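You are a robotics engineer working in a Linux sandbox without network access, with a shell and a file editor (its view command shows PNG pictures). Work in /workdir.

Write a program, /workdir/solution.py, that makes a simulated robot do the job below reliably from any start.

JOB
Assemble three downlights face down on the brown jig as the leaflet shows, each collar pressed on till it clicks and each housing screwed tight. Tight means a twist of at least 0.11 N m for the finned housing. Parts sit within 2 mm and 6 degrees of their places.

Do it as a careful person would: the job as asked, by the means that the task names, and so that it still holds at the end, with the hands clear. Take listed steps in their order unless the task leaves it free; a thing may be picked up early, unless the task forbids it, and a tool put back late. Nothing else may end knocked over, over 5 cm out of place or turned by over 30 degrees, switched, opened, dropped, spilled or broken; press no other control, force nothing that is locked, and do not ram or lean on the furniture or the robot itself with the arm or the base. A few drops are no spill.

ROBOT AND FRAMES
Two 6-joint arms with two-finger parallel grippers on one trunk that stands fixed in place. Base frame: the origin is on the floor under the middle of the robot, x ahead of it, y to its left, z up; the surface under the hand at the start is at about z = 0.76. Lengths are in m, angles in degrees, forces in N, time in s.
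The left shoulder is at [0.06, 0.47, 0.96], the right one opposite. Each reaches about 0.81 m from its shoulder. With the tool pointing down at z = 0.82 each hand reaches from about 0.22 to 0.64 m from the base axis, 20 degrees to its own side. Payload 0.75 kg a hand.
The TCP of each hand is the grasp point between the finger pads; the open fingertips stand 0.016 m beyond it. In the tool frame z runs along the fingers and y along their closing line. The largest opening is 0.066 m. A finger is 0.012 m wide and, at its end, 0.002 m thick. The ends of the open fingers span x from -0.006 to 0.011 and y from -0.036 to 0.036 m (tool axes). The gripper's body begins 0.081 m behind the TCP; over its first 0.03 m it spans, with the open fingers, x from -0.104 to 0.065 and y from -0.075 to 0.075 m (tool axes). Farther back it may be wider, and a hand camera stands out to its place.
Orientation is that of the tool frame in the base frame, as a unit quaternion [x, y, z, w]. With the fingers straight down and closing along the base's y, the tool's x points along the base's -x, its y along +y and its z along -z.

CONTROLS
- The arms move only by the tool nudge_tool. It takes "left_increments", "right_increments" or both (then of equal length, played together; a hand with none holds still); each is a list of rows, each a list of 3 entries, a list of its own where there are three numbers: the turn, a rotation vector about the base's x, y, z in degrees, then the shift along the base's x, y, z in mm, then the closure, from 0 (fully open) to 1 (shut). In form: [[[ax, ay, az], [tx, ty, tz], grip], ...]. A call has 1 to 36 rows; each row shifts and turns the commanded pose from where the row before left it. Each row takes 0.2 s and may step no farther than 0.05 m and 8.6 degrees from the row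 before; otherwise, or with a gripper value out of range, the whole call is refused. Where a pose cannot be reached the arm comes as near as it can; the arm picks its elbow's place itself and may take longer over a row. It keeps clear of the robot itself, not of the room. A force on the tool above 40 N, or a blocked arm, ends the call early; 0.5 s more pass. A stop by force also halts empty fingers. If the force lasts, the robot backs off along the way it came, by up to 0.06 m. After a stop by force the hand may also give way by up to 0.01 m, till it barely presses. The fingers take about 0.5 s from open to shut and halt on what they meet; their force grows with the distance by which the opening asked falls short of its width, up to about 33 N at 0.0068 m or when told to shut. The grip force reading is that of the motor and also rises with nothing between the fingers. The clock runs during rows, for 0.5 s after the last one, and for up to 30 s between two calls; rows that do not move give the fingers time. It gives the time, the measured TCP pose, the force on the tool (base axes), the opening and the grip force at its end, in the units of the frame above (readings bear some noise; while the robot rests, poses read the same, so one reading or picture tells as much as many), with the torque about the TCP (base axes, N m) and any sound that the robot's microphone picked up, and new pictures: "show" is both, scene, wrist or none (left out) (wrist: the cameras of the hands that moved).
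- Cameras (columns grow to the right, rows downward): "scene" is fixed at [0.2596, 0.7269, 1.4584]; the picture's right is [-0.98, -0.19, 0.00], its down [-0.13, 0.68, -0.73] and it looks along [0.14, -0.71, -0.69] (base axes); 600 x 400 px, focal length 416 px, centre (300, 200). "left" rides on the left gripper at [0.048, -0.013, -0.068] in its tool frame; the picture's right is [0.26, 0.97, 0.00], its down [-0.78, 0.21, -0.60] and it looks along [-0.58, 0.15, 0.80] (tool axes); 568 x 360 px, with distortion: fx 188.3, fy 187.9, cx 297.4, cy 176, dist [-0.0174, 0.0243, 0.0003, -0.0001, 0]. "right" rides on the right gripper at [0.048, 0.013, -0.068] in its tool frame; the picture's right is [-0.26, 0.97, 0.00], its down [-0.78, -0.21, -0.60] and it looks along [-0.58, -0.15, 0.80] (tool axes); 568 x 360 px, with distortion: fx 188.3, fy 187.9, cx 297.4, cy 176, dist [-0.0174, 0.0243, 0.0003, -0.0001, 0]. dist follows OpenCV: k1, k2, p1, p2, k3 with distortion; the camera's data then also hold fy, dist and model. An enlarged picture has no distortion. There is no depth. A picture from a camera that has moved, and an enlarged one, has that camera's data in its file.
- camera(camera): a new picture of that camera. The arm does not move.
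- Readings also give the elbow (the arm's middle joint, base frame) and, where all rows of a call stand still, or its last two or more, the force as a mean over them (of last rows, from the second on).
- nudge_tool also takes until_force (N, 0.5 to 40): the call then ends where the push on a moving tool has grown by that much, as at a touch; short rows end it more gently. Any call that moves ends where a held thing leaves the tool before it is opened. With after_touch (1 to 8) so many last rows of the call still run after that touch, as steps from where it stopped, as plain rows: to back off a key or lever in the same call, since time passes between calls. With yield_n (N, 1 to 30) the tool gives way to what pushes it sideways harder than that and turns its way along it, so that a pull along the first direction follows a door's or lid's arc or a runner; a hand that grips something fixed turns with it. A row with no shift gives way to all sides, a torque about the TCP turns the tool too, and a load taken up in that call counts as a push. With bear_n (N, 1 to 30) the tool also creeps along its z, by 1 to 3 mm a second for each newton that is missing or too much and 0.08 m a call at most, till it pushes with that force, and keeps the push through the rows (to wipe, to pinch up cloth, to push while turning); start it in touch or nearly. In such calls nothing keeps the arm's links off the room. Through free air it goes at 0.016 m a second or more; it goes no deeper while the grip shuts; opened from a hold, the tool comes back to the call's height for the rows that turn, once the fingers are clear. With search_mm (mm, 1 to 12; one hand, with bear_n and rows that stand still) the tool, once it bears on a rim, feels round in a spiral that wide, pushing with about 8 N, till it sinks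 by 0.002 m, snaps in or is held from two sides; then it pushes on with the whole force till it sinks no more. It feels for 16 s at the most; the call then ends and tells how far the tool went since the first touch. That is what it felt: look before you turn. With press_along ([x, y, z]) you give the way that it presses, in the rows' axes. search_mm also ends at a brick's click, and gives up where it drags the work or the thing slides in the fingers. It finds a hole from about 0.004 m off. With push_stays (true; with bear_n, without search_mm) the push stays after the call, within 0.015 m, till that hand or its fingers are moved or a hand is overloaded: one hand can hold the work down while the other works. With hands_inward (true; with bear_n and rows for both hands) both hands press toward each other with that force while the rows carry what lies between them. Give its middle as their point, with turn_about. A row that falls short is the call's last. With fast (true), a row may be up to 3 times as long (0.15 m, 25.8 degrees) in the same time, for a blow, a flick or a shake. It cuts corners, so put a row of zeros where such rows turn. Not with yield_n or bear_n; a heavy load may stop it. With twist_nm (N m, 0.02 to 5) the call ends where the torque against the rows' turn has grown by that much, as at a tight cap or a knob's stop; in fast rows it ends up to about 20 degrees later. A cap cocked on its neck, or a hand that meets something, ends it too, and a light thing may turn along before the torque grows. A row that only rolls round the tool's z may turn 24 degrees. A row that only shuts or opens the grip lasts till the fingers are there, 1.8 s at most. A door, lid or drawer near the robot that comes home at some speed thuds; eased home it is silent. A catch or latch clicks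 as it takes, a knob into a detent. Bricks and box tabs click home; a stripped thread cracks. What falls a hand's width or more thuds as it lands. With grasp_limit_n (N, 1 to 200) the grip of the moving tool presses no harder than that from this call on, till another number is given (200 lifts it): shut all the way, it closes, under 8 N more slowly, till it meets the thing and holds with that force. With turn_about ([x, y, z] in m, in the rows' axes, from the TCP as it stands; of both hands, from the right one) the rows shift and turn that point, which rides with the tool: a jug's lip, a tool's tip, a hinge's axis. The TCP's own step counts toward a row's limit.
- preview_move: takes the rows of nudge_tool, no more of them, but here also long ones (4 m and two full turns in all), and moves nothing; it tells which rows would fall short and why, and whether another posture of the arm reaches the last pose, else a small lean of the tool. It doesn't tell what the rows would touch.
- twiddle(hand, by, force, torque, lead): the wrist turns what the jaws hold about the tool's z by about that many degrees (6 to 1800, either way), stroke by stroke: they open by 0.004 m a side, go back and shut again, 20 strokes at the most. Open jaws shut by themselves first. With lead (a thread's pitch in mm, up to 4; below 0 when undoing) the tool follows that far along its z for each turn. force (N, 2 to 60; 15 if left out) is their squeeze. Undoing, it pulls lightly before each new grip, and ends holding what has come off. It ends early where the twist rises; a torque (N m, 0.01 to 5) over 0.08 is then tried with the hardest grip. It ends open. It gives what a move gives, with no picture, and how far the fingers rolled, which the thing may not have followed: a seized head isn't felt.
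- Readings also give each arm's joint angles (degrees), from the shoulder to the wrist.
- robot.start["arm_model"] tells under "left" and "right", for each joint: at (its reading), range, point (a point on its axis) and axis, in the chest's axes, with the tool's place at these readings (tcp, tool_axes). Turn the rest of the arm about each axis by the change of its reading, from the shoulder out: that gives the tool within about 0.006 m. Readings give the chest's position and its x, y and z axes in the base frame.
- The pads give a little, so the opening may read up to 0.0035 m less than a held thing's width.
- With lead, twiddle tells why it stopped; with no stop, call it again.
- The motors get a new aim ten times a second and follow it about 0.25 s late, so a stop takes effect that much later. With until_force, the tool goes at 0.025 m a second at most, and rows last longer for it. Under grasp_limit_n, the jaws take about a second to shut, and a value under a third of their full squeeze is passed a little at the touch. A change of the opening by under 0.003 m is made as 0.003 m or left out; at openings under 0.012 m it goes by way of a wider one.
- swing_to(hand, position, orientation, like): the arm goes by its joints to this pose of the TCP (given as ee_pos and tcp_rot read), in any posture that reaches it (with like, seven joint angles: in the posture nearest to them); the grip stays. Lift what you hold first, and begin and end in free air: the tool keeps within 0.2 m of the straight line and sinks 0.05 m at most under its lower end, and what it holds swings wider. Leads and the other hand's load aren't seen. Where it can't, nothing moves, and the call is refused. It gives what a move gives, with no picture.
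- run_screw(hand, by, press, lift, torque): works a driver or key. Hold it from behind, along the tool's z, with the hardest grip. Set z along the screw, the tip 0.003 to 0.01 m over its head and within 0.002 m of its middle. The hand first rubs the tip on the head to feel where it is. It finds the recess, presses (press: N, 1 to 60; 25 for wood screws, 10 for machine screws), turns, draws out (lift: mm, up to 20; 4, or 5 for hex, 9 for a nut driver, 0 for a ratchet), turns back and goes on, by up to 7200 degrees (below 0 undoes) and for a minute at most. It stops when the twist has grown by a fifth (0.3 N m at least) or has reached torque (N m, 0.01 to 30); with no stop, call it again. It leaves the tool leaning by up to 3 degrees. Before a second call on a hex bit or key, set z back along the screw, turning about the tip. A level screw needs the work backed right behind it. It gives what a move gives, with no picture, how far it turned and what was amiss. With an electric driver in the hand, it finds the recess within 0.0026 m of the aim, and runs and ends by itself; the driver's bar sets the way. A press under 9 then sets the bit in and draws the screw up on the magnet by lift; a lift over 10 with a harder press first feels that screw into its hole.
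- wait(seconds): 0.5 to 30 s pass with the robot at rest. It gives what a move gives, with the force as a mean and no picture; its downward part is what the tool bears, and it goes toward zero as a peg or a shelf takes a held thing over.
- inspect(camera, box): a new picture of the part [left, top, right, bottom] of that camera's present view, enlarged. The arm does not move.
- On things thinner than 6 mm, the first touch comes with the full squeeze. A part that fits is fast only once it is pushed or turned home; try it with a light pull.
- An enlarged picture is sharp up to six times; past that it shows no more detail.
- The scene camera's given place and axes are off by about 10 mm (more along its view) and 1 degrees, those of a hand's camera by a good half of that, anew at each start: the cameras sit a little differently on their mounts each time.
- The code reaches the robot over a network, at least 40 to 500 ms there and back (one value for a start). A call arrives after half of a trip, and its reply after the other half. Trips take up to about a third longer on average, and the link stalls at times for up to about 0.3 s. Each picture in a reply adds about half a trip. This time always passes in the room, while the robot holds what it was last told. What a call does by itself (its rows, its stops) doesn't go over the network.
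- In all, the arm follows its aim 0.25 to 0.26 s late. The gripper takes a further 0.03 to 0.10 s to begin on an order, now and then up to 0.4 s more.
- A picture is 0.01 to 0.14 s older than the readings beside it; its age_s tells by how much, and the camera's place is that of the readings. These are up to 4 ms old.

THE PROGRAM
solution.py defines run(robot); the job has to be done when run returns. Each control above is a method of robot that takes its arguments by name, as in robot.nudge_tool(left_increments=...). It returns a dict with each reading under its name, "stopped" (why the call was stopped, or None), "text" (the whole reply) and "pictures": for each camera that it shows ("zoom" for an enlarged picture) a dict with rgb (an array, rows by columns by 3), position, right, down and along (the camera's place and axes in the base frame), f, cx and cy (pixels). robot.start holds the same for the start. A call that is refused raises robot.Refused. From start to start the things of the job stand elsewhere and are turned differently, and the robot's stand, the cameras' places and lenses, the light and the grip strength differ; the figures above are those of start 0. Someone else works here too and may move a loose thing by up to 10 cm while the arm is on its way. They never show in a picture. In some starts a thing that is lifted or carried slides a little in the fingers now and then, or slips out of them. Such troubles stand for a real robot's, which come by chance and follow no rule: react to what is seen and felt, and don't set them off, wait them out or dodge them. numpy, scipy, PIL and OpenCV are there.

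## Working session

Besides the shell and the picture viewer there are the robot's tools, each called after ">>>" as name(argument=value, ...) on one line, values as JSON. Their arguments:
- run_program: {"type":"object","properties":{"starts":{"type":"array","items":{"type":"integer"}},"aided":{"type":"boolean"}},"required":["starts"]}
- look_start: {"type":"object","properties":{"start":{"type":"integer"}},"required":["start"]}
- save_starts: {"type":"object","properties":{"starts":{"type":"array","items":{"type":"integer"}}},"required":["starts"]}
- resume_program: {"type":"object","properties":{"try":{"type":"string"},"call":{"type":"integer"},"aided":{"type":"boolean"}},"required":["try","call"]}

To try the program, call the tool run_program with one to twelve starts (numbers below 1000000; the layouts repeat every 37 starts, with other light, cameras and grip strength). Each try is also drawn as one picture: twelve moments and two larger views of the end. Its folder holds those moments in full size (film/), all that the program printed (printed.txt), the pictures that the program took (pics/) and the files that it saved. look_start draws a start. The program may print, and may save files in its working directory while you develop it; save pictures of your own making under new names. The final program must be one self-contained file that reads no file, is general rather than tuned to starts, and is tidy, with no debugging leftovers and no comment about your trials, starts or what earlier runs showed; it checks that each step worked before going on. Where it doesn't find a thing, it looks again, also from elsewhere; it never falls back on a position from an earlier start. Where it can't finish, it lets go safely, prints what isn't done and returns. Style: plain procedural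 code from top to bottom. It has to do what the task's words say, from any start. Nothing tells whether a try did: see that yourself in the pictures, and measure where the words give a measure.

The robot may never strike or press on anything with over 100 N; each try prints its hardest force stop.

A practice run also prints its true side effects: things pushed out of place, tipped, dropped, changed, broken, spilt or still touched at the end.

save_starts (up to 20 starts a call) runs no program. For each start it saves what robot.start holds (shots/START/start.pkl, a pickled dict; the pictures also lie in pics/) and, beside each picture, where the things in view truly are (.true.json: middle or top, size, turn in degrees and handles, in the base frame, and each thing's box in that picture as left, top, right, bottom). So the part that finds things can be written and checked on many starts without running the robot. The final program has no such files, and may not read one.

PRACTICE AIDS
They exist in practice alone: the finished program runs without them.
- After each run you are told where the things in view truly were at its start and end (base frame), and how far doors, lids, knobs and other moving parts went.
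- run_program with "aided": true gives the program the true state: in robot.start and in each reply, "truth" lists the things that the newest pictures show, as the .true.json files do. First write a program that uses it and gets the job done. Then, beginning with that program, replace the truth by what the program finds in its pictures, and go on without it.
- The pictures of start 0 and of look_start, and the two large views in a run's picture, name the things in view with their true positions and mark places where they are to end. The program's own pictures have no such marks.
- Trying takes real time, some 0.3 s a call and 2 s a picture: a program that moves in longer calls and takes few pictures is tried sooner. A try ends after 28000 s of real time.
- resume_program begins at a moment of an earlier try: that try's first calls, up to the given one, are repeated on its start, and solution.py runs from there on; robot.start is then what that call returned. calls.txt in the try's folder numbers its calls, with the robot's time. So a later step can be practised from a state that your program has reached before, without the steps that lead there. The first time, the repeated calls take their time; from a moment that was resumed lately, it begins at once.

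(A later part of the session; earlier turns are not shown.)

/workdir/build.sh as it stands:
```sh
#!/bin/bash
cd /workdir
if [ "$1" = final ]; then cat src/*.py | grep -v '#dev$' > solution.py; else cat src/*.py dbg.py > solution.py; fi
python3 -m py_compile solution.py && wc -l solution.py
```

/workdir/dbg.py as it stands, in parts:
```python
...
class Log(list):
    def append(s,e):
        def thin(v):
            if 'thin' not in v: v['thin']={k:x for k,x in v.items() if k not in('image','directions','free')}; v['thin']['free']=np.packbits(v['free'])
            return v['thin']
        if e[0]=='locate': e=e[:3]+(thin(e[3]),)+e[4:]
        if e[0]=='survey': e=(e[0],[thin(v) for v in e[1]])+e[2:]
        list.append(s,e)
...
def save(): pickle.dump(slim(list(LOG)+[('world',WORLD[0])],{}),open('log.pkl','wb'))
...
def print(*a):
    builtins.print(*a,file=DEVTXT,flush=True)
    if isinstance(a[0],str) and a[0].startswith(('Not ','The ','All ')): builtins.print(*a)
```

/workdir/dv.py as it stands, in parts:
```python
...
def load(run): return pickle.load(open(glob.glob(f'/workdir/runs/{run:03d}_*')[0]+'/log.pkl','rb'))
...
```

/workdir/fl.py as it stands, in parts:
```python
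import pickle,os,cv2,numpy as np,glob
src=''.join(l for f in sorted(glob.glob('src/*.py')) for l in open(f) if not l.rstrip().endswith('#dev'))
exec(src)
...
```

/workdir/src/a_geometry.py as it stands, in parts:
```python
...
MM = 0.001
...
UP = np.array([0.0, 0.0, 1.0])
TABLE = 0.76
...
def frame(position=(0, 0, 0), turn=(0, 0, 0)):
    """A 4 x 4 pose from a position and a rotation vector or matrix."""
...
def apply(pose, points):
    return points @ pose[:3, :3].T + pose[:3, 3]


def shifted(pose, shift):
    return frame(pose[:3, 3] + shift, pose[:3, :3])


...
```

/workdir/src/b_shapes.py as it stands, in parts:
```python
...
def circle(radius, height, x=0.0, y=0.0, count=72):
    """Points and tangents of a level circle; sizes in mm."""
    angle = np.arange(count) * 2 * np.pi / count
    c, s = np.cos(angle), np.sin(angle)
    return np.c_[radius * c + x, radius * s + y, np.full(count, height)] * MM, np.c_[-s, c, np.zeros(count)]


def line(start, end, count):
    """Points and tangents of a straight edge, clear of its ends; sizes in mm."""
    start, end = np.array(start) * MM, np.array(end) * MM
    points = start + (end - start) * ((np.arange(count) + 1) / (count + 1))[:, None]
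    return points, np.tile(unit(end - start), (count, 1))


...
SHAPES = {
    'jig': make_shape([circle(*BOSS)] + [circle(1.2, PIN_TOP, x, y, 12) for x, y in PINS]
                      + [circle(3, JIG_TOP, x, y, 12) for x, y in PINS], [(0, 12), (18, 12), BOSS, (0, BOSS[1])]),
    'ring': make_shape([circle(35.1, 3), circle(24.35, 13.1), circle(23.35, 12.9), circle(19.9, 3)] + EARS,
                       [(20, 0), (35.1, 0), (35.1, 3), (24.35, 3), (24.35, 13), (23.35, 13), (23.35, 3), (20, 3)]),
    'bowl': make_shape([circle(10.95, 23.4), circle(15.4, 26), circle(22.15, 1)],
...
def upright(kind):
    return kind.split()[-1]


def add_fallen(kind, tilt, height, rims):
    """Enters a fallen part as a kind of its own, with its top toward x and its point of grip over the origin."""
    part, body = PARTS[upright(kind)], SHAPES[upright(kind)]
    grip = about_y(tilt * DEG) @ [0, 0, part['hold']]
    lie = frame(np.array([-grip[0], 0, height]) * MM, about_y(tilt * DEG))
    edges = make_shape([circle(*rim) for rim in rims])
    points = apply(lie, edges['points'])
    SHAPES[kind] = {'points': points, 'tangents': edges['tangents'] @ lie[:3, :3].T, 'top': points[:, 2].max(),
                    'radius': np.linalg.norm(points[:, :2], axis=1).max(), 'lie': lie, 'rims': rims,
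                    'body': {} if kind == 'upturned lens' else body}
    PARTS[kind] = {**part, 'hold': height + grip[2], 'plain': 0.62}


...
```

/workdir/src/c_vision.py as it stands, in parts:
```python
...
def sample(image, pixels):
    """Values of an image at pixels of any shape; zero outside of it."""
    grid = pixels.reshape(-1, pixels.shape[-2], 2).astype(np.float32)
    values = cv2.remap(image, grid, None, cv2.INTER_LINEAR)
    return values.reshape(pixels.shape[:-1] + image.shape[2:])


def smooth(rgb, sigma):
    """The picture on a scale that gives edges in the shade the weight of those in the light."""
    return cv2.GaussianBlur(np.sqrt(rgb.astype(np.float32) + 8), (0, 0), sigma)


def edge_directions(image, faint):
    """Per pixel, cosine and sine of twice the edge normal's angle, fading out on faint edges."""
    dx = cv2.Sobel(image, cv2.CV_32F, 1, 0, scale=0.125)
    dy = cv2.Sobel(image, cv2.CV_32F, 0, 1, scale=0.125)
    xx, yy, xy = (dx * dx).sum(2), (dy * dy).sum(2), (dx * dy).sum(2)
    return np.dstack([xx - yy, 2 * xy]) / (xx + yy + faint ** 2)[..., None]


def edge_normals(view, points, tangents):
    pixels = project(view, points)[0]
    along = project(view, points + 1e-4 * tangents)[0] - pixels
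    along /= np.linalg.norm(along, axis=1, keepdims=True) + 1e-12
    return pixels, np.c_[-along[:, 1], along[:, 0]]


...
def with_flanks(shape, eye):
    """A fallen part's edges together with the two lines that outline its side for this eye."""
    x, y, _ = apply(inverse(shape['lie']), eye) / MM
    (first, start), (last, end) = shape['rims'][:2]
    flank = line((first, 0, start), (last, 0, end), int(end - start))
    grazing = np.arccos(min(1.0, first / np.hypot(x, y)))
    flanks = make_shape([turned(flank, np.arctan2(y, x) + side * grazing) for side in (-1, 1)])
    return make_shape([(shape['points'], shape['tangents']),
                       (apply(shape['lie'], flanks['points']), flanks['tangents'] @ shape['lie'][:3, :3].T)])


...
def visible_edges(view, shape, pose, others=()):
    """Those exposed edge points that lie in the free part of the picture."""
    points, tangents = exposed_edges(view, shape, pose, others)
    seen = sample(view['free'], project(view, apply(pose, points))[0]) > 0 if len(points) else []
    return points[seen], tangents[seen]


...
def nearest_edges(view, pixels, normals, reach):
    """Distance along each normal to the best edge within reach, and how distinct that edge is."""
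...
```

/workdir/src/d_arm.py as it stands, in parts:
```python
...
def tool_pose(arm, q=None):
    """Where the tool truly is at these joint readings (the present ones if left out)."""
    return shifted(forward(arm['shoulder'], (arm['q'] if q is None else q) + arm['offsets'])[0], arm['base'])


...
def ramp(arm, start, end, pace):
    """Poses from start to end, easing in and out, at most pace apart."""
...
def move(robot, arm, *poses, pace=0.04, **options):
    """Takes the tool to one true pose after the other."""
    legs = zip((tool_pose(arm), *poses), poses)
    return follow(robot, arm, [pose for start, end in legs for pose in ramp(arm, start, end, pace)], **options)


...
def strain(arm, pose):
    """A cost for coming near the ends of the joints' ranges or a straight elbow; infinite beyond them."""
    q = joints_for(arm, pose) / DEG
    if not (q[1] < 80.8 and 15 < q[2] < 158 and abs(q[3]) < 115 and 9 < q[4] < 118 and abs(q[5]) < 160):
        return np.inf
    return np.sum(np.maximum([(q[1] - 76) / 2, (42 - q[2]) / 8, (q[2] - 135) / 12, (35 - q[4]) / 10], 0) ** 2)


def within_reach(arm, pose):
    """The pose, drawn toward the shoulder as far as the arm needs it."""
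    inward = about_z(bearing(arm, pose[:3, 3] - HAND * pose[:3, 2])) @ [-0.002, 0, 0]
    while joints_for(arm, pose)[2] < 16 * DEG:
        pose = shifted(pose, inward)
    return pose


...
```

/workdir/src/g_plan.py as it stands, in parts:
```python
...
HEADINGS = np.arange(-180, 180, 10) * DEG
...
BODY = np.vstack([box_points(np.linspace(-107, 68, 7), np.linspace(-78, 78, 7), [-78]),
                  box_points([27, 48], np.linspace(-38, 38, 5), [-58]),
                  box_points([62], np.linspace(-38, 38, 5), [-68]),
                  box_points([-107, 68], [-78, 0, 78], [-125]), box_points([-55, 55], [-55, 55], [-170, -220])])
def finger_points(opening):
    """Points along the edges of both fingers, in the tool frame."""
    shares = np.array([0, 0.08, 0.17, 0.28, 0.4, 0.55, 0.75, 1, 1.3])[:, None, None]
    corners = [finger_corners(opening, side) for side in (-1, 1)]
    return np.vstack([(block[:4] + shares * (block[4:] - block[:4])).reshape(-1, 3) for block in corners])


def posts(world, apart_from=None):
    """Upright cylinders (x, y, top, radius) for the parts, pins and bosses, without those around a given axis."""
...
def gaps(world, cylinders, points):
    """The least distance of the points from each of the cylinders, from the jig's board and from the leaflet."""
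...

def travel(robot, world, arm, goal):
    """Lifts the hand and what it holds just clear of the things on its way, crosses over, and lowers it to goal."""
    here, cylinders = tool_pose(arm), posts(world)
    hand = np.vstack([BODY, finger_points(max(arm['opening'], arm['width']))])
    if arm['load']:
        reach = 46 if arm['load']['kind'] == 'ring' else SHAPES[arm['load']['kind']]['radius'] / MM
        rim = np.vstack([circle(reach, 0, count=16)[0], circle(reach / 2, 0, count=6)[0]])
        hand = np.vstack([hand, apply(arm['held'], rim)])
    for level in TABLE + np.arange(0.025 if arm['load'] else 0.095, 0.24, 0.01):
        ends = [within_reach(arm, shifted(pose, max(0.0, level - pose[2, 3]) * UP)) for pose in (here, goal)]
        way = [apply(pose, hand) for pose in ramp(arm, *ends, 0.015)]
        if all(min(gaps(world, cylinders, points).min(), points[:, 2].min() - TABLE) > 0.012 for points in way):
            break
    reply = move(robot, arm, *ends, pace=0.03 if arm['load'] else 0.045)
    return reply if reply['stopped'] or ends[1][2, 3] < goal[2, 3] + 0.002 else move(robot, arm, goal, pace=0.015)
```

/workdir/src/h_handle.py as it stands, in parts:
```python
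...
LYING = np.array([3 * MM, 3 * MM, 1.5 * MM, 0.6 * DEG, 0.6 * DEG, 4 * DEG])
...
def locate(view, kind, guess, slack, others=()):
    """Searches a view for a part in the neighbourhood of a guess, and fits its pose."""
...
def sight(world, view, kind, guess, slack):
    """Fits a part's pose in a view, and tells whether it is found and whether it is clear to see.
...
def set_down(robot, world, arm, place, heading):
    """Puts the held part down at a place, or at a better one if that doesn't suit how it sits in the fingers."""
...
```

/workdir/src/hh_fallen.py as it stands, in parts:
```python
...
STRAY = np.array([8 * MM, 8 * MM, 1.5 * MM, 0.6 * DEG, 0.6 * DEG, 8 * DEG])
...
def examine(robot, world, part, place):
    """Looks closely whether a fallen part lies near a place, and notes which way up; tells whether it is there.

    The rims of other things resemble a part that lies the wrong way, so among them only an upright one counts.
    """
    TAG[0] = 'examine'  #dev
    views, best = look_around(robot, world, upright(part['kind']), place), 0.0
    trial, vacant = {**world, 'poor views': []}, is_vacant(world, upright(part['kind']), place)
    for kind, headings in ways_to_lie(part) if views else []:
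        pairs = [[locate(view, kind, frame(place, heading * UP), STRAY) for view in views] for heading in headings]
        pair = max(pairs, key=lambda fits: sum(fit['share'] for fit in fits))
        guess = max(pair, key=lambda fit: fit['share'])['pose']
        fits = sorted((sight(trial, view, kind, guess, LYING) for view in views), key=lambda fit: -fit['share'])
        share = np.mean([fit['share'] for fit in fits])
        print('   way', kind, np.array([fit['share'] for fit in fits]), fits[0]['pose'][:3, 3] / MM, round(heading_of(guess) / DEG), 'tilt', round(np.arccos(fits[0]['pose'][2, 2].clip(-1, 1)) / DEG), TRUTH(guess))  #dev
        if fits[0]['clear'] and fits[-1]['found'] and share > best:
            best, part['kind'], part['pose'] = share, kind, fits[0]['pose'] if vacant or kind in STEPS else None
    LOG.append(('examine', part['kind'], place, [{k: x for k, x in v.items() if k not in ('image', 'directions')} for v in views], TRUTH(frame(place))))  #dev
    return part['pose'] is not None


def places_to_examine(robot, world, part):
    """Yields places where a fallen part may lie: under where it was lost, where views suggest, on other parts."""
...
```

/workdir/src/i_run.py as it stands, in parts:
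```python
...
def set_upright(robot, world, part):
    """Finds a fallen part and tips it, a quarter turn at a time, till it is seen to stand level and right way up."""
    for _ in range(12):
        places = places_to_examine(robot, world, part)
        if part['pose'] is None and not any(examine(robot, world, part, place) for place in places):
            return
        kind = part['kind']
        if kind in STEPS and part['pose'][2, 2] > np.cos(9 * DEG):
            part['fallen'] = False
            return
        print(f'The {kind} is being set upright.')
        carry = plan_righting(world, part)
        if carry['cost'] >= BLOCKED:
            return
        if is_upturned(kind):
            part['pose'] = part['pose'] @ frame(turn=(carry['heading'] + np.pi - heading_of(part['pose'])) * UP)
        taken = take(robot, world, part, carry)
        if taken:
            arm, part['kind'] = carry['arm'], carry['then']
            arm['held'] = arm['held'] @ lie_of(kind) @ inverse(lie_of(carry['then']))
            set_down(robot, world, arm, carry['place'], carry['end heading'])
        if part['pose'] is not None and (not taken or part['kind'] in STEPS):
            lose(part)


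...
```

```bash
cd /workdir; ls runs | grep 1006; ls runs/073_start1043/film; tail -n +640 runs/073_start1043/calls.txt | head -50 | awk '{printf "%s:%s:%s  ", $1,$2,$4}'; echo; ls runs/073_start1043/pics | grep png | awk -F_ '$1>=630' | tr '\n' ' '
```

```text
049_start1006
050_start1006
051_start1006
052_start1006
054_start1006
00_0s.png
01_38s.png
02_87s.png
03_157s.png
04_252s.png
05_367s.png
06_566s.png
07_786s.png
08_973s.png
09_1170s.png
10_1509s.png
11_1739s.png
640:1170.0:inspect  641:1172.0:nudge_tool  642:1172.1:inspect  643:1202.9:nudge_tool  644:1203.0:inspect  645:1206.2:nudge_tool  646:1206.2:inspect  647:1210.8:nudge_tool  648:1210.8:inspect  649:1212.9:nudge_tool  650:1212.9:inspect  651:1242.0:nudge_tool  652:1242.1:inspect  653:1246.7:nudge_tool  654:1246.7:inspect  655:1248.9:nudge_tool  656:1249.0:inspect  657:1281.2:nudge_tool  658:1281.2:inspect  659:1284.6:nudge_tool  660:1284.7:inspect  661:1287.3:nudge_tool  662:1288.2:nudge_tool  663:1289.0:swing_to  664:1290.5:nudge_tool  665:1292.5:nudge_tool  666:1295.8:nudge_tool  667:1295.9:inspect  668:1297.9:nudge_tool  669:1298.0:inspect  670:1325.3:nudge_tool  671:1325.4:inspect  672:1329.9:nudge_tool  673:1330.0:inspect  674:1333.6:nudge_tool  675:1334.9:nudge_tool  676:1335.0:inspect  677:1366.7:nudge_tool  678:1368.0:nudge_tool  679:1368.1:inspect  680:1371.5:nudge_tool  681:1371.6:inspect  682:1374.3:nudge_tool  683:1375.3:nudge_tool  684:1376.1:swing_to  685:1377.5:nudge_tool  686:1379.4:nudge_tool  687:1383.0:nudge_tool  688:1383.1:inspect  689:1386.7:nudge_tool  
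631_zoom.png 635_zoom.png 637_zoom.png 640_zoom.png 642_zoom.png 644_zoom.png 647_zoom.png 649_zoom.png 651_zoom.png 653_zoom.png 655_zoom.png 657_zoom.png 659_zoom.png 661_zoom.png 663_zoom.png 665_zoom.png 667_zoom.png 670_zoom.png 672_zoom.png 674_zoom.png 676_zoom.png 678_zoom.png 680_zoom.png 682_zoom.png 684_zoom.png 686_zoom.png 688_zoom.png 690_zoom.png 692_zoom.png 695_zoom.png 697_zoom.png 699_zoom.png 701_zoom.png 703_zoom.png 705_zoom.png 708_zoom.png 710_zoom.png 712_zoom.png 714_zoom.png 716_zoom.png 723_zoom.png 725_zoom.png 728_zoom.png 730_zoom.png 733_zoom.png 736_zoom.png 738_zoom.png 745_zoom.png 747_zoom.png 750_zoom.png 752_zoom.png 759_zoom.png 761_zoom.png 763_zoom.png 765_zoom.png 767_zoom.png 770_zoom.png 772_zoom.png 779_zoom.png 781_zoom.png 783_zoom.png 785_zoom.png 796_zoom.png 798_zoom.png 801_zoom.png 803_zoom.png 810_zoom.png 812_zoom.png 814_zoom.png 816_zoom.png 818_zoom.png 820_zoom.png 822_zoom.png 825_zoom.png 827_zoom.png 
```

View /workdir/runs/073_start1043/film.png

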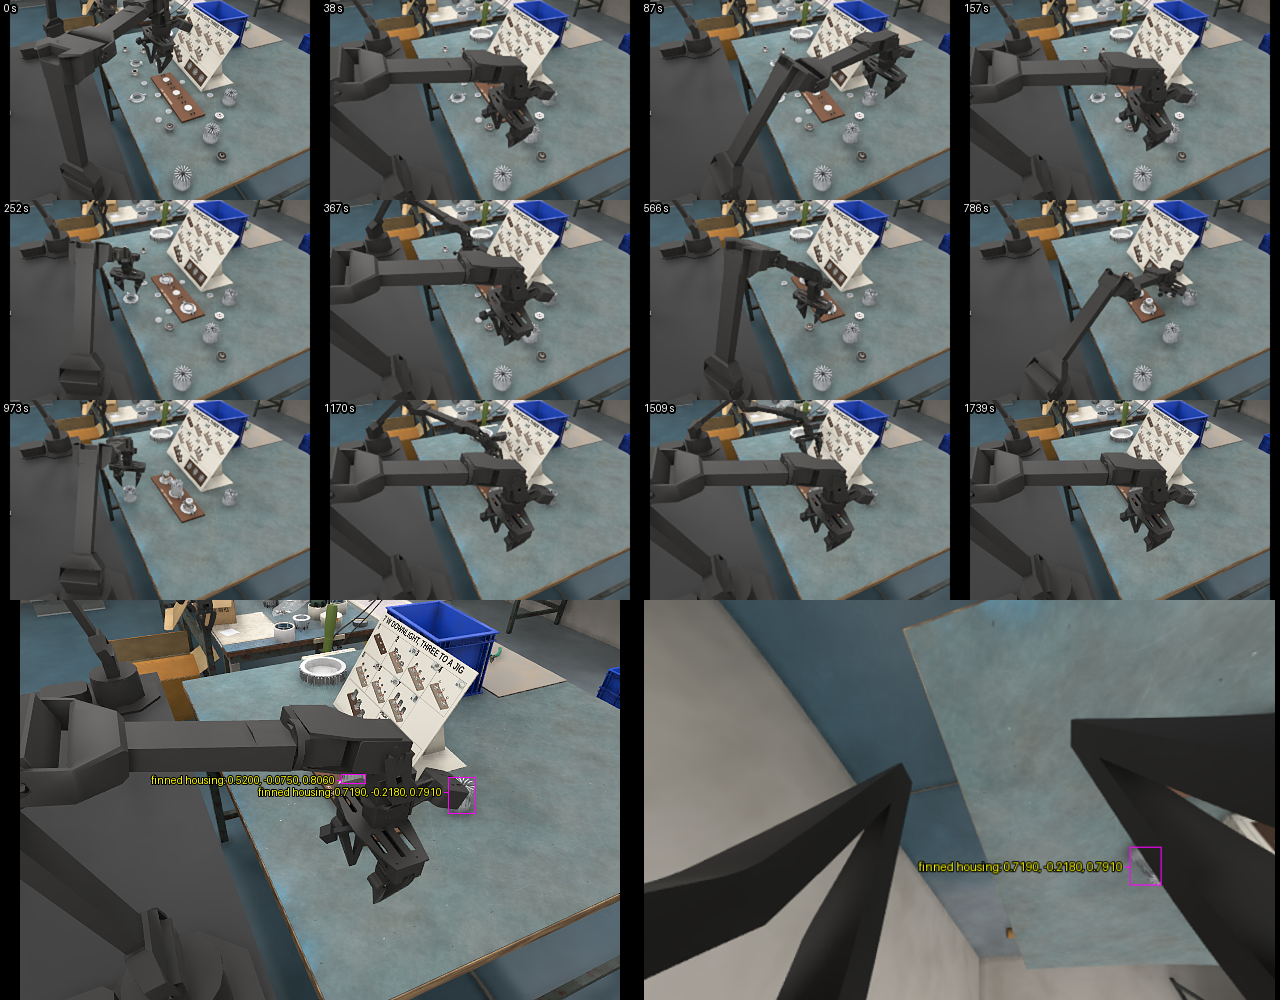

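```bash
cd /workdir; sed -n '590,642p' runs/073_start1043/calls.txt | awk '{printf "%s:%s:%s  ", $1,$2,$4}'; echo; python3 - <<'E'
import json,glob,numpy as np
from PIL import Image,ImageDraw
fs=[f for f in sorted(glob.glob('runs/073_start1043/pics/*_zoom.png')) if 651<=int(f.split('/')[-1][:3])<=705]
W,H=284,180
im=Image.new('RGB',(W*5,H*((len(fs)+4)//5)))
for i,f in enumerate(fs):
    j=json.load(open(f[:-3]+'json'))
    p=Image.open(f).resize((W,H)); d=ImageDraw.Draw(p); d.text((2,2),f.split('/')[-1][:3]+' '+str(np.round(j['position'],2)),fill='yellow'); im.paste(p,(i%5*W,i//5*H))
im.save('v/s1043.png')
E
```

```text
590:1084.9:nudge_tool  591:1085.0:inspect  592:1086.8:nudge_tool  593:1086.8:inspect  594:1088.9:nudge_tool  595:1088.9:inspect  596:1090.9:nudge_tool  597:1091.0:inspect  598:1093.2:nudge_tool  599:1093.3:inspect  600:1095.3:nudge_tool  601:1095.4:inspect  602:1097.4:nudge_tool  603:1097.5:inspect  604:1099.3:nudge_tool  605:1099.3:inspect  606:1101.4:nudge_tool  607:1101.4:inspect  608:1103.2:nudge_tool  609:1103.3:inspect  610:1105.1:nudge_tool  611:1105.2:inspect  612:1107.2:nudge_tool  613:1107.2:inspect  614:1110.5:nudge_tool  615:1113.6:nudge_tool  616:1113.7:inspect  617:1115.7:nudge_tool  618:1115.8:inspect  619:1117.6:nudge_tool  620:1117.6:inspect  621:1119.5:nudge_tool  622:1119.5:inspect  623:1121.7:nudge_tool  624:1121.8:inspect  625:1123.6:nudge_tool  626:1123.7:inspect  627:1125.7:nudge_tool  628:1125.7:inspect  629:1127.8:nudge_tool  630:1127.8:inspect  631:1130.0:nudge_tool  632:1130.1:inspect  633:1132.2:nudge_tool  634:1132.2:inspect  635:1134.2:nudge_tool  636:1134.3:inspect  637:1136.1:nudge_tool  638:1136.2:inspect  639:1170.0:nudge_tool  640:1170.0:inspect  641:1172.0:nudge_tool  642:1172.1:inspect  
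```

View /workdir/v/s1043.png

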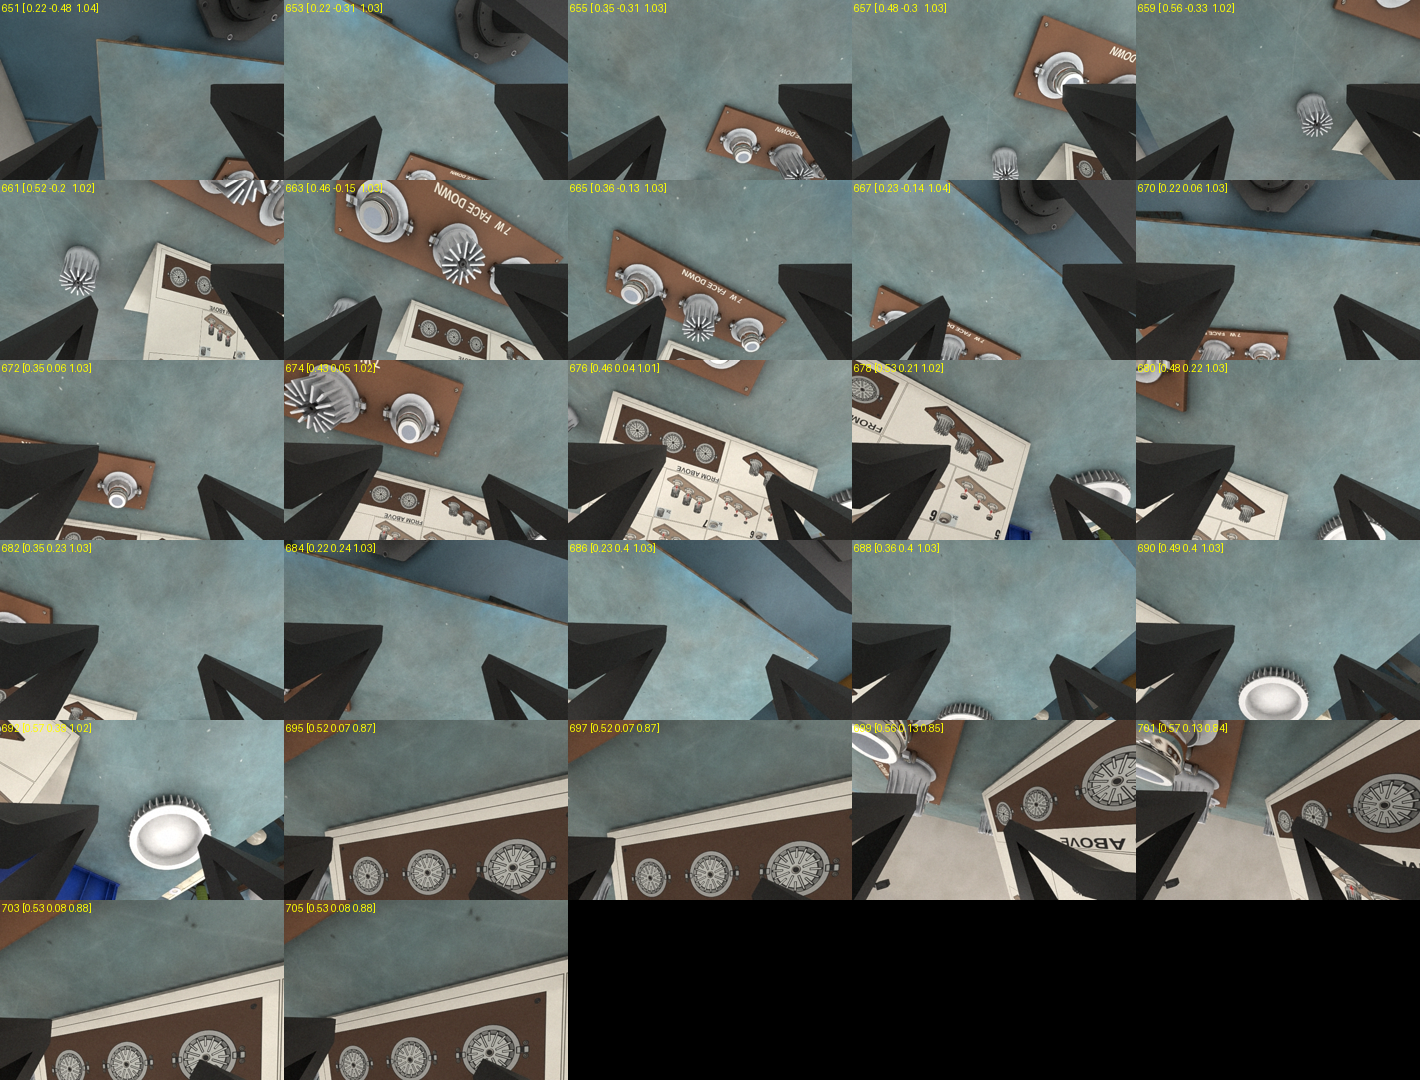

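```bash
cd /workdir; sed -n '545,582p' runs/073_start1043/calls.txt | awk '{printf "%s:%s:%s  ", $1,$2,$4}'; echo; python3 - <<'E'
import json,glob,numpy as np
from PIL import Image,ImageDraw
fs=[f for f in sorted(glob.glob('runs/073_start1043/pics/*_zoom.png')) if 600<=int(f.split('/')[-1][:3])<=645]
W,H=284,180
im=Image.new('RGB',(W*5,H*((len(fs)+4)//5)))
for i,f in enumerate(fs):
    j=json.load(open(f[:-3]+'json'))
    p=Image.open(f).resize((W,H)); d=ImageDraw.Draw(p); d.text((2,2),f.split('/')[-1][:3]+' '+str(np.round(j['position'],2)),fill='yellow'); im.paste(p,(i%5*W,i//5*H))
im.save('v/s1043b.png')
E
for r in 049 050 051 052 054; do echo $r; cat runs/${r}_start1006/printed.txt | head -8; done; grep -l "slipped" runs/0[0-6]*/printed.txt | grep -v "06[5-9]" | tr '\n' ' '
```

```text
545:944.3:nudge_tool  546:946.1:nudge_tool  547:946.2:inspect  548:953.8:nudge_tool  549:953.9:inspect  550:956.1:nudge_tool  551:956.2:inspect  552:958.6:nudge_tool  553:959.6:nudge_tool  554:964.6:nudge_tool  555:965.9:nudge_tool  556:966.0:inspect  557:968.9:nudge_tool  558:969.7:swing_to  559:971.0:nudge_tool  560:972.8:nudge_tool  561:977.7:nudge_tool  562:981.9:nudge_tool  563:982.0:inspect  564:984.2:nudge_tool  565:984.3:inspect  566:986.7:nudge_tool  567:988.3:nudge_tool  568:990.1:nudge_tool  569:991.0:nudge_tool  570:993.3:nudge_tool  571:994.1:swing_to  572:998.0:nudge_tool  573:1002.5:nudge_tool  574:1002.6:inspect  575:1006.0:nudge_tool  576:1006.1:inspect  577:1031.9:nudge_tool  578:1032.0:inspect  579:1035.6:nudge_tool  580:1036.6:nudge_tool  581:1039.9:nudge_tool  582:1040.0:inspect  
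049
The bowl is missing and is looked for.
The housing has slipped out of the fingers.
The housing is missing and is looked for.
Not done: 2 of 3 of the kind "housing" not fitted.
050
clock: 1277.7
left_ee_pos: [0.3376, -0.0051, 0.8922]
left_tcp_rot: [0.461, 0.87, -0.074, 0.159]
left_contact_force: [-2.0, 3.6, -1.6]
left_ft_torque: [-0.18, -0.05, 0.0]
left_width: 0.0424
left_gripper_force: 0.0
left_joint angles: [60.7, 30.2, 0.0, 81.2, -3.6, 48.6, 6.6]
051
1274.9 [0.3099, -0.0129, 0.817] 0.0524 None [([0.311, -0.013, 0.791], 0)]
[0.486, 0.856, -0.083, 0.158]
1277.4 [0.3074, -0.0076, 0.8696] 0.0524 None [([0.307, -0.007, 0.844], 2)]
None None None None [([0.307, -0.007, 0.844], 2)]
052
1274.9 [0.3099, -0.0129, 0.817] 0.0524 None [([0.311, -0.013, 0.791], 0)]
[0.486, 0.856, -0.083, 0.158]
1277.4 [0.3075, -0.0077, 0.886] 0.0524 None [([0.307, -0.007, 0.86], 2)]
None None None None [([0.307, -0.007, 0.86], 2)]
054
1278.2 [0.4078, 0.0156, 0.9026] 0.0524 None [([0.408, 0.016, 0.876], 0)]
None None None None [([0.409, 0.015, 0.877], 0)]
runs/046_start30/printed.txt runs/047_start31/printed.txt runs/049_start1006/printed.txt runs/057_start1021/printed.txt 
```

View /workdir/v/s1043b.png

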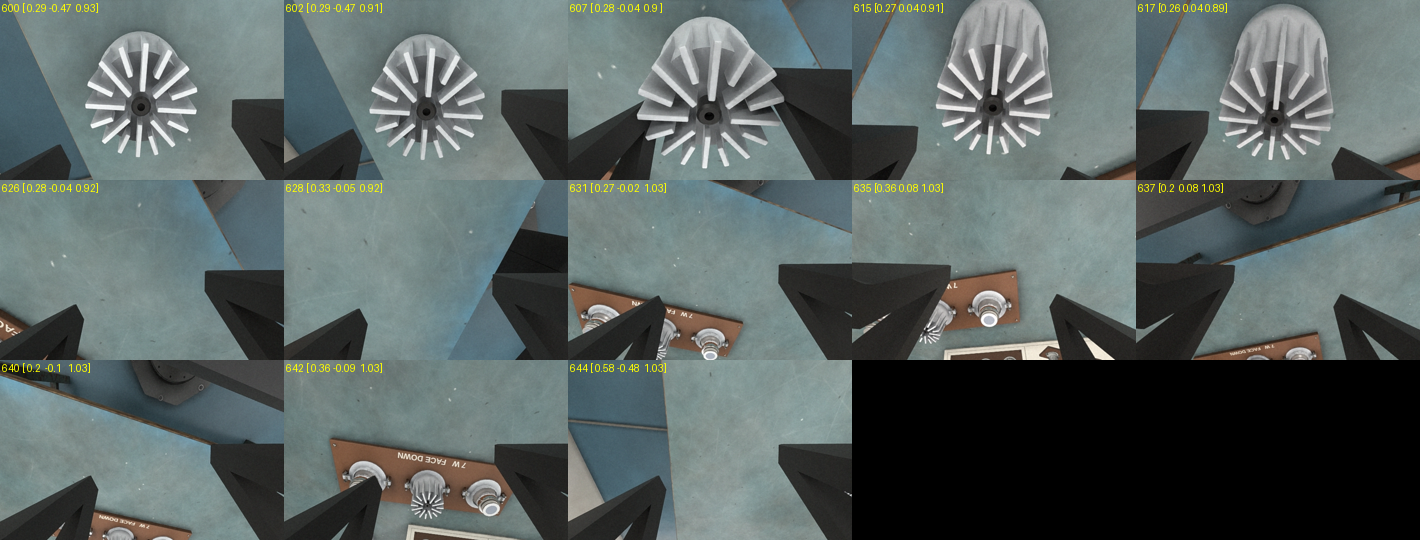

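```bash
cd /workdir; cat > z3.py <<'E'
import pickle,glob,sys,numpy as np
src=''.join(l for f in sorted(glob.glob('src/*.py')) for l in open(f) if not l.rstrip().endswith('#dev'))
exec(src)
np.set_printoptions(precision=2,suppress=True,linewidth=200)
def work(f):
    out=[]
    try: L=pickle.load(open(f,'rb'))
    except Exception: return out
    for e in L:
        if e[0]!='examine' or upright(e[1]) in('ring','bowl'): continue
        kind='toppled '+upright(e[1]); place=np.array(e[2]); views=[]
        for v in e[3]:
            v=dict(v); v['image']=smooth(v['rgb'],0.8); v['directions']=edge_directions(smooth(v['rgb'],1.4),0.1); views.append(v)
        if len(views)<2: continue
        pairs=[[locate(v,kind,frame(place,h*UP),STRAY) for v in views] for h in HEADINGS]
        pair=max(pairs,key=lambda fs:sum(x['share'] for x in fs)); guess=max(pair,key=lambda x:x['share'])['pose']
        fits=[sight({'poor views':[]},v,kind,guess,LYING) for v in views]
        sh=[x['share'] for x in fits]
        if max(sh)<0.5: continue
        fl=[]
        for v,x in zip(views,fits):
            pts,tan=visible_edges(v,SHAPES[kind],x['pose'])
            side=np.abs(tan@SHAPES[kind]['lie'][:3,2])>0.9
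            if side.sum()<3: fl.append(np.nan); continue
            pix,nor=edge_normals(v,apply(x['pose'],pts),tan@x['pose'][:3,:3].T)
            g,s=nearest_edges(v,pix,nor,1.5); ok=s*(np.abs(g)<1.2)
            want=np.c_[nor[:,0]**2-nor[:,1]**2,2*nor[:,0]*nor[:,1]]
            ag=(sample(v['directions'],pix)*want).sum(1)
            fl.append((ok[side].mean(),ag[side].mean(),ag.mean(),abs((want@[1,1j]).mean())))
        out.append(f"{f[5:18]} {kind:16s} {np.array(sh)} {[np.array(x) for x in fl]} {e[4][-40:]}".replace('array',''))
    return out
from multiprocessing import Pool
with Pool(6) as p:
    for o in p.map(work,sorted(glob.glob('runs/06[5-9]_*/log.pkl')+glob.glob('runs/07[0-2]_*/log.pkl'))):
        for l in o: print(l)
E
OMP_NUM_THREADS=1 timeout 560 python3 z3.py 2>&1 | awk '/t9[0-9]/ || /toppled housing/ || !/t0|t180/' | cut -c1-190
```

```text
(no output)
```

```bash
cd /workdir; nproc; sed -i "s/for l in o: print(l)/for l in o: print(l,flush=True)/; s/p.map(work/p.imap_unordered(work/; s/Pool(6)/Pool(3)/" z3.py; sed -i "s/        kind='toppled '+upright(e\[1\])/        if not (e[1].startswith('toppled') or 't9' in e[4] or upright(e[1])=='housing'): continue\n        kind='toppled '+upright(e[1])/" z3.py; sed -i "s/^exec(src)/exec(src); cv2.setNumThreads(1)/" z3.py; OMP_NUM_THREADS=1 OPENBLAS_NUM_THREADS=1 timeout 550 python3 z3.py > z3.txt 2>&1; cut -c1-190 z3.txt
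```

```text
2
068_start2002 toppled housing  [0.68 0.68] [([0.91, 0.83, 0.6 , 0.41]), ([0.88, 0.83, 0.6 , 0.42])] 
065_start1015 toppled led      [0.76 0.73] [([0.9 , 0.82, 0.71, 0.39]), ([0.88, 0.77, 0.68, 0.57])] mod(339,-131,-3-33,t90)
065_start1015 toppled collar   [0.54 0.55] [([0.55, 0.74, 0.55, 0.05]), ([0.41, 0.51, 0.52, 0.02])] col(300,-144,-5-43,t90)
069_start2002 toppled housing  [0.52 0.23] [([0.65, 0.71, 0.58, 0.52]), ([0.21, 0.07, 0.14, 0.32])] 0,-9,19-81,t0,y93) mod(471,-10,52-61,t0)
071_start2008 toppled collar   [0.54 0.59] [([0.49, 0.58, 0.51, 0.06]), ([0.41, 0.53, 0.58, 0.62])] col(491,-159,-4-42,t90)
071_start2010 toppled lens     [0.52 0.41] [([0.23, 0.03, 0.61, 0.08]), ([0.22, 0.08, 0.39, 0.13])] 70,91,12-25,t0,y90) bow(470,90,15-41,t0)
071_start2010 toppled lens     [0.52 0.47] [([0.26, 0.08, 0.61, 0.08]), ([0.16, 0.14, 0.39, 0.13])] 70,91,12-25,t0,y90) bow(470,90,15-41,t0)
071_start2011 toppled lens     [0.59 0.56] [([0.32, 0.08, 0.65, 0.11]), ([0.5 , 0.37, 0.55, 0.1 ])] -74,12-25,t0,y-90) bow(520,-75,15-41,t0)
071_start2011 toppled lens     [0.58 0.33] [([0.29, 0.09, 0.64, 0.11]), ([0.1 , 0.11, 0.25, 0.07])] -74,12-25,t0,y-90) bow(520,-75,15-41,t0)
067_start1015 toppled housing  [0.9  0.82] [([0.93, 0.97, 0.85, 0.24]), ([0.98, 0.98, 0.7 , 0.31])] hou(334,115,-13-68,t92,y176)
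067_start1015 toppled housing  [0.66 0.81] [([0.71, 0.97, 0.78, 0.42]), ([0.86, 0.96, 0.82, 0.51])] hou(262,-158,-12-68,t92,y167)
067_start1015 toppled housing  [0.52 0.46] [([0.64, 0.54, 0.37, 0.43]), ([0.61, 0.37, 0.21, 0.47])] hou(334,-161,0-62,t0,y-132)
067_start1015 toppled led      [0.73 0.64] [([0.81, 0.56, 0.72, 0.39]), ([0.92, 0.91, 0.64, 0.68])] mod(261,-117,-3-33,t90)
067_start1015 toppled led      [0.63 0.63] [([0.86, 0.93, 0.69, 0.31]), ([0.87, 0.91, 0.67, 0.25])] mod(262,93,-3-33,t90)
067_start1015 toppled led      [0.75 0.65] [([0.83, 0.63, 0.73, 0.36]), ([0.91, 0.9 , 0.66, 0.66])] mod(260,-114,-3-33,t90)
067_start1015 toppled led      [0.62 0.71] [([0.95, 0.9 , 0.69, 0.39]), ([0.91, 0.76, 0.74, 0.47])] mod(335,77,-3-33,t90)
067_start1015 toppled collar   [0.7  0.69] [([0.26, 0.41, 0.65, 0.38]), ([0.5 , 0.75, 0.63, 0.48])] col(263,-153,-5-42,t90)
067_start1015 toppled collar   [0.57 0.65] [([0.38, 0.64, 0.68, 0.04]), ([0.65, 0.69, 0.68, 0.08])] col(262,72,-5-42,t90)
072_start2016 toppled housing  [0.67 0.47] [([0.67, 0.48, 0.56, 0.22]), ([0.6 , 0.25, 0.26, 0.28])] 
072_start2016 toppled housing  [0.51 0.5 ] [([0.73, 0.74, 0.43, 0.4 ]), ([0.72, 0.71, 0.44, 0.39])] 
```

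```bash
cd /workdir; python3 - <<'E'
p='src/c_vision.py'; s=open(p).read()
s=s.replace("flank = line((first, 0, start), (last, 0, end), int(end - start))","flank = line((first, 0, start), (last, 0, end), min(int(end - start), 18))")
open(p,'w').write(s)
p='src/b_shapes.py'; s=open(p).read()
s=s.replace("'plain': 0.62}","'plain': part['plain'] - 0.1}")
open(p,'w').write(s)
p='src/g_plan.py'; s=open(p).read()
a=s.index('def travel(')
s=s[:a]+'''def raised(arm, pose, level):
    return within_reach(arm, shifted(pose, max(0.0, level - pose[2, 3]) * UP))


def crossing(world, arm, hand, start, goal):
    """The ends of the lowest way from above start to above goal on which the hand's points stay clear."""
    cylinders = posts(world)
    for level in TABLE + np.arange(0.025 if arm['load'] else 0.095, 0.24, 0.01):
        ends = [raised(arm, pose, level) for pose in (start, goal)]
        way = [apply(pose, hand) for pose in ramp(arm, *ends, 0.015)]
        if all(min(gaps(world, cylinders, points).min(), points[:, 2].min() - TABLE) > 0.012 for points in way):
            break
    return ends


def low_leg(world, arm, hand, start, goal):
    """The ends of the stretch toward goal that is free just over the table; none if it is short."""
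    cylinders = posts(world)
    first = last = raised(arm, start, start[2, 3] + TABLE + 0.018 - apply(start, hand)[:, 2].min())
    for pose in ramp(arm, first, shifted(goal, (first - goal)[2, 3] * UP), 0.01):
        points = apply(pose, hand)
        if (gaps(world, cylinders, points).min() < 0.018 or points[:, 2].min() < TABLE + 0.012
                or not np.isfinite(strain(arm, pose))):
            break
        last = pose
    return [first, last] if np.linalg.norm((last - first)[:3, 3]) > 0.03 else []


def travel(robot, world, arm, goal):
    """Lifts the hand and what it holds just clear of the things on its way, crosses over, and lowers it to goal.

    A part that has to go high is first carried low as far as it can be, so that it has less far to fall.
    """
    here, low = tool_pose(arm), []
    hand = np.vstack([BODY, finger_points(max(arm['opening'], arm['width']))])
    if arm['load']:
        reach = 46 if arm['load']['kind'] == 'ring' else SHAPES[arm['load']['kind']]['radius'] / MM
        rim = np.vstack([circle(reach, 0, count=16)[0], circle(reach / 2, 0, count=6)[0]])
        hand = np.vstack([hand, apply(arm['held'], rim)])
    ends = crossing(world, arm, hand, here, goal)
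    if arm['load'] and ends[0][2, 3] > here[2, 3] + 0.045:
        low = low_leg(world, arm, hand, here, goal)
        ends = crossing(world, arm, hand, low[-1], goal) if low else ends
        print('   low leg', len(low) and (low[1] - low[0])[:3, 3] / MM, 'of', (goal - here)[:3, 3] / MM, 'level', (ends[0] - here)[2, 3] / MM)  #dev
    reply = move(robot, arm, *low, *ends, pace=0.03 if arm['load'] else 0.045)
    return reply if reply['stopped'] or ends[1][2, 3] < goal[2, 3] + 0.002 else move(robot, arm, goal, pace=0.015)


'''
open(p,'w').write(s)
E
tail -c 200 old/src_072/g_plan.py | od -c | tail -3; head -c 100 src/h_handle.py | od -c | head -3; grep -n "travel(" src/*.py | grep -v "def " | grep "=" | head
sed -i "s/if not (e\[1\].startswith('toppled') or 't9' in e\[4\] or upright(e\[1\])=='housing'): continue/if not upright(e[1])=='housing': continue/; s/if max(sh)<0.5/if max(sh)<0.4/" z3.py; OMP_NUM_THREADS=1 OPENBLAS_NUM_THREADS=1 timeout 550 python3 z3.py > z3.txt 2>&1; cut -c1-48,125-190 z3.txt
```

```text
0000260   r   m   ,       g   o   a   l   ,       p   a   c   e   =   0
0000300   .   0   1   5   )  \n  \n  \n
0000310
0000000   #       -   -   -   -   -   -   -   -   -   -   -   -   -   -
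0000020   -   -   -   -   -   -   -   -   -   -   -   -   -   -   -   -
*
src/h_handle.py:254:    travel(robot, world, arm, holding(arm, seat, 0.05 if kind == 'housing' else free + 0.016))
src/h_handle.py:288:            travel(robot, world, arm, grip_pose(kind, over, *best_grip(grip_costs(world, arm, kind, over, care=0.4))))
068_start2002 toppled housing  [0.58 0.62] [([0.
069_start2005 toppled housing  [0.4  0.19] [([ 02,t0,y-35)
067_start1015 toppled housing  [0.86 0.72] [([0.176)
067_start1015 toppled housing  [0.64 0.76] [([0.y167)
067_start1015 toppled housing  [0.23 0.49] [([0.32)
068_start2004 toppled housing  [0.11 0.44] [([ 0
068_start2004 toppled housing  [0.42 0.34] [([0.
072_start2016 toppled housing  [0.65 0.23] [([0.
072_start2014 toppled housing  [0.32 0.47] [([ 0,t0,y-135)
```

```bash
cd /workdir; grep -h "fetch  \(toppled\|upturned\) housing\|held  \(toppled\|upturned\) housing" runs/06[5-8]*/dev.txt | awk '{print $1,$2,$4}' | tr '\n' ';'
```

```text
held toppled 0.74;fetch toppled 0.37;fetch toppled 0.58;held toppled 0.63;fetch toppled 0.43;fetch toppled 0.64;fetch upturned 0.8;fetch upturned 0.8;held upturned 0.58;fetch upturned 0.82;fetch upturned 0.79;held upturned 0.61;fetch upturned 0.78;fetch upturned 0.79;held upturned 0.56;fetch upturned 0.81;fetch upturned 0.77;held upturned 0.57;fetch upturned 0.81;fetch upturned 0.8;held upturned 0.57;fetch upturned 0.81;fetch upturned 0.78;held upturned 0.59;fetch upturned 0.79;fetch upturned 0.8;held upturned 0.55;fetch upturned 0.54;fetch upturned 0.61;held toppled 0.74;held toppled 0.74;fetch toppled 0.33;fetch toppled 0.57;held toppled 0.71;fetch toppled 0.45;held toppled 0.74;fetch toppled 0.71;fetch toppled 0.67;held toppled 0.63;fetch toppled 0.83;fetch toppled 0.78;held upturned 0.64;fetch upturned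 0.58;fetch upturned 0.6;held toppled 0.76;fetch toppled 0.68;fetch toppled 0.73;held toppled 0.63;fetch toppled 0.92;fetch toppled 0.92;
```

```bash
cd /workdir; python3 - <<'E'
p='src/i_run.py'; s=open(p).read()
s=s.replace('''till it is seen to stand level and right way up."""
    for _ in range(12):
        places = places_to_examine(robot, world, part)
''','''till it is seen to stand level and right way up.

    A place where the hand has twice reached for it in vain is passed over from then on.
    """
    in_vain = []
    for _ in range(12):
        places = (place for place in places_to_examine(robot, world, part)
                  if sum(np.linalg.norm(place - other) < 0.06 for other in in_vain) < 2)
''')
s=s.replace('''            set_down(robot, world, arm, carry['place'], carry['end heading'])
        if part['pose'] is not None and (not taken''','''            set_down(robot, world, arm, carry['place'], carry['end heading'])
        elif part['pose'] is None:
            in_vain.append(part['last seen'])
        if part['pose'] is not None and (not taken''')
open(p,'w').write(s)
E
./build.sh
```

```text
1934 solution.py
```

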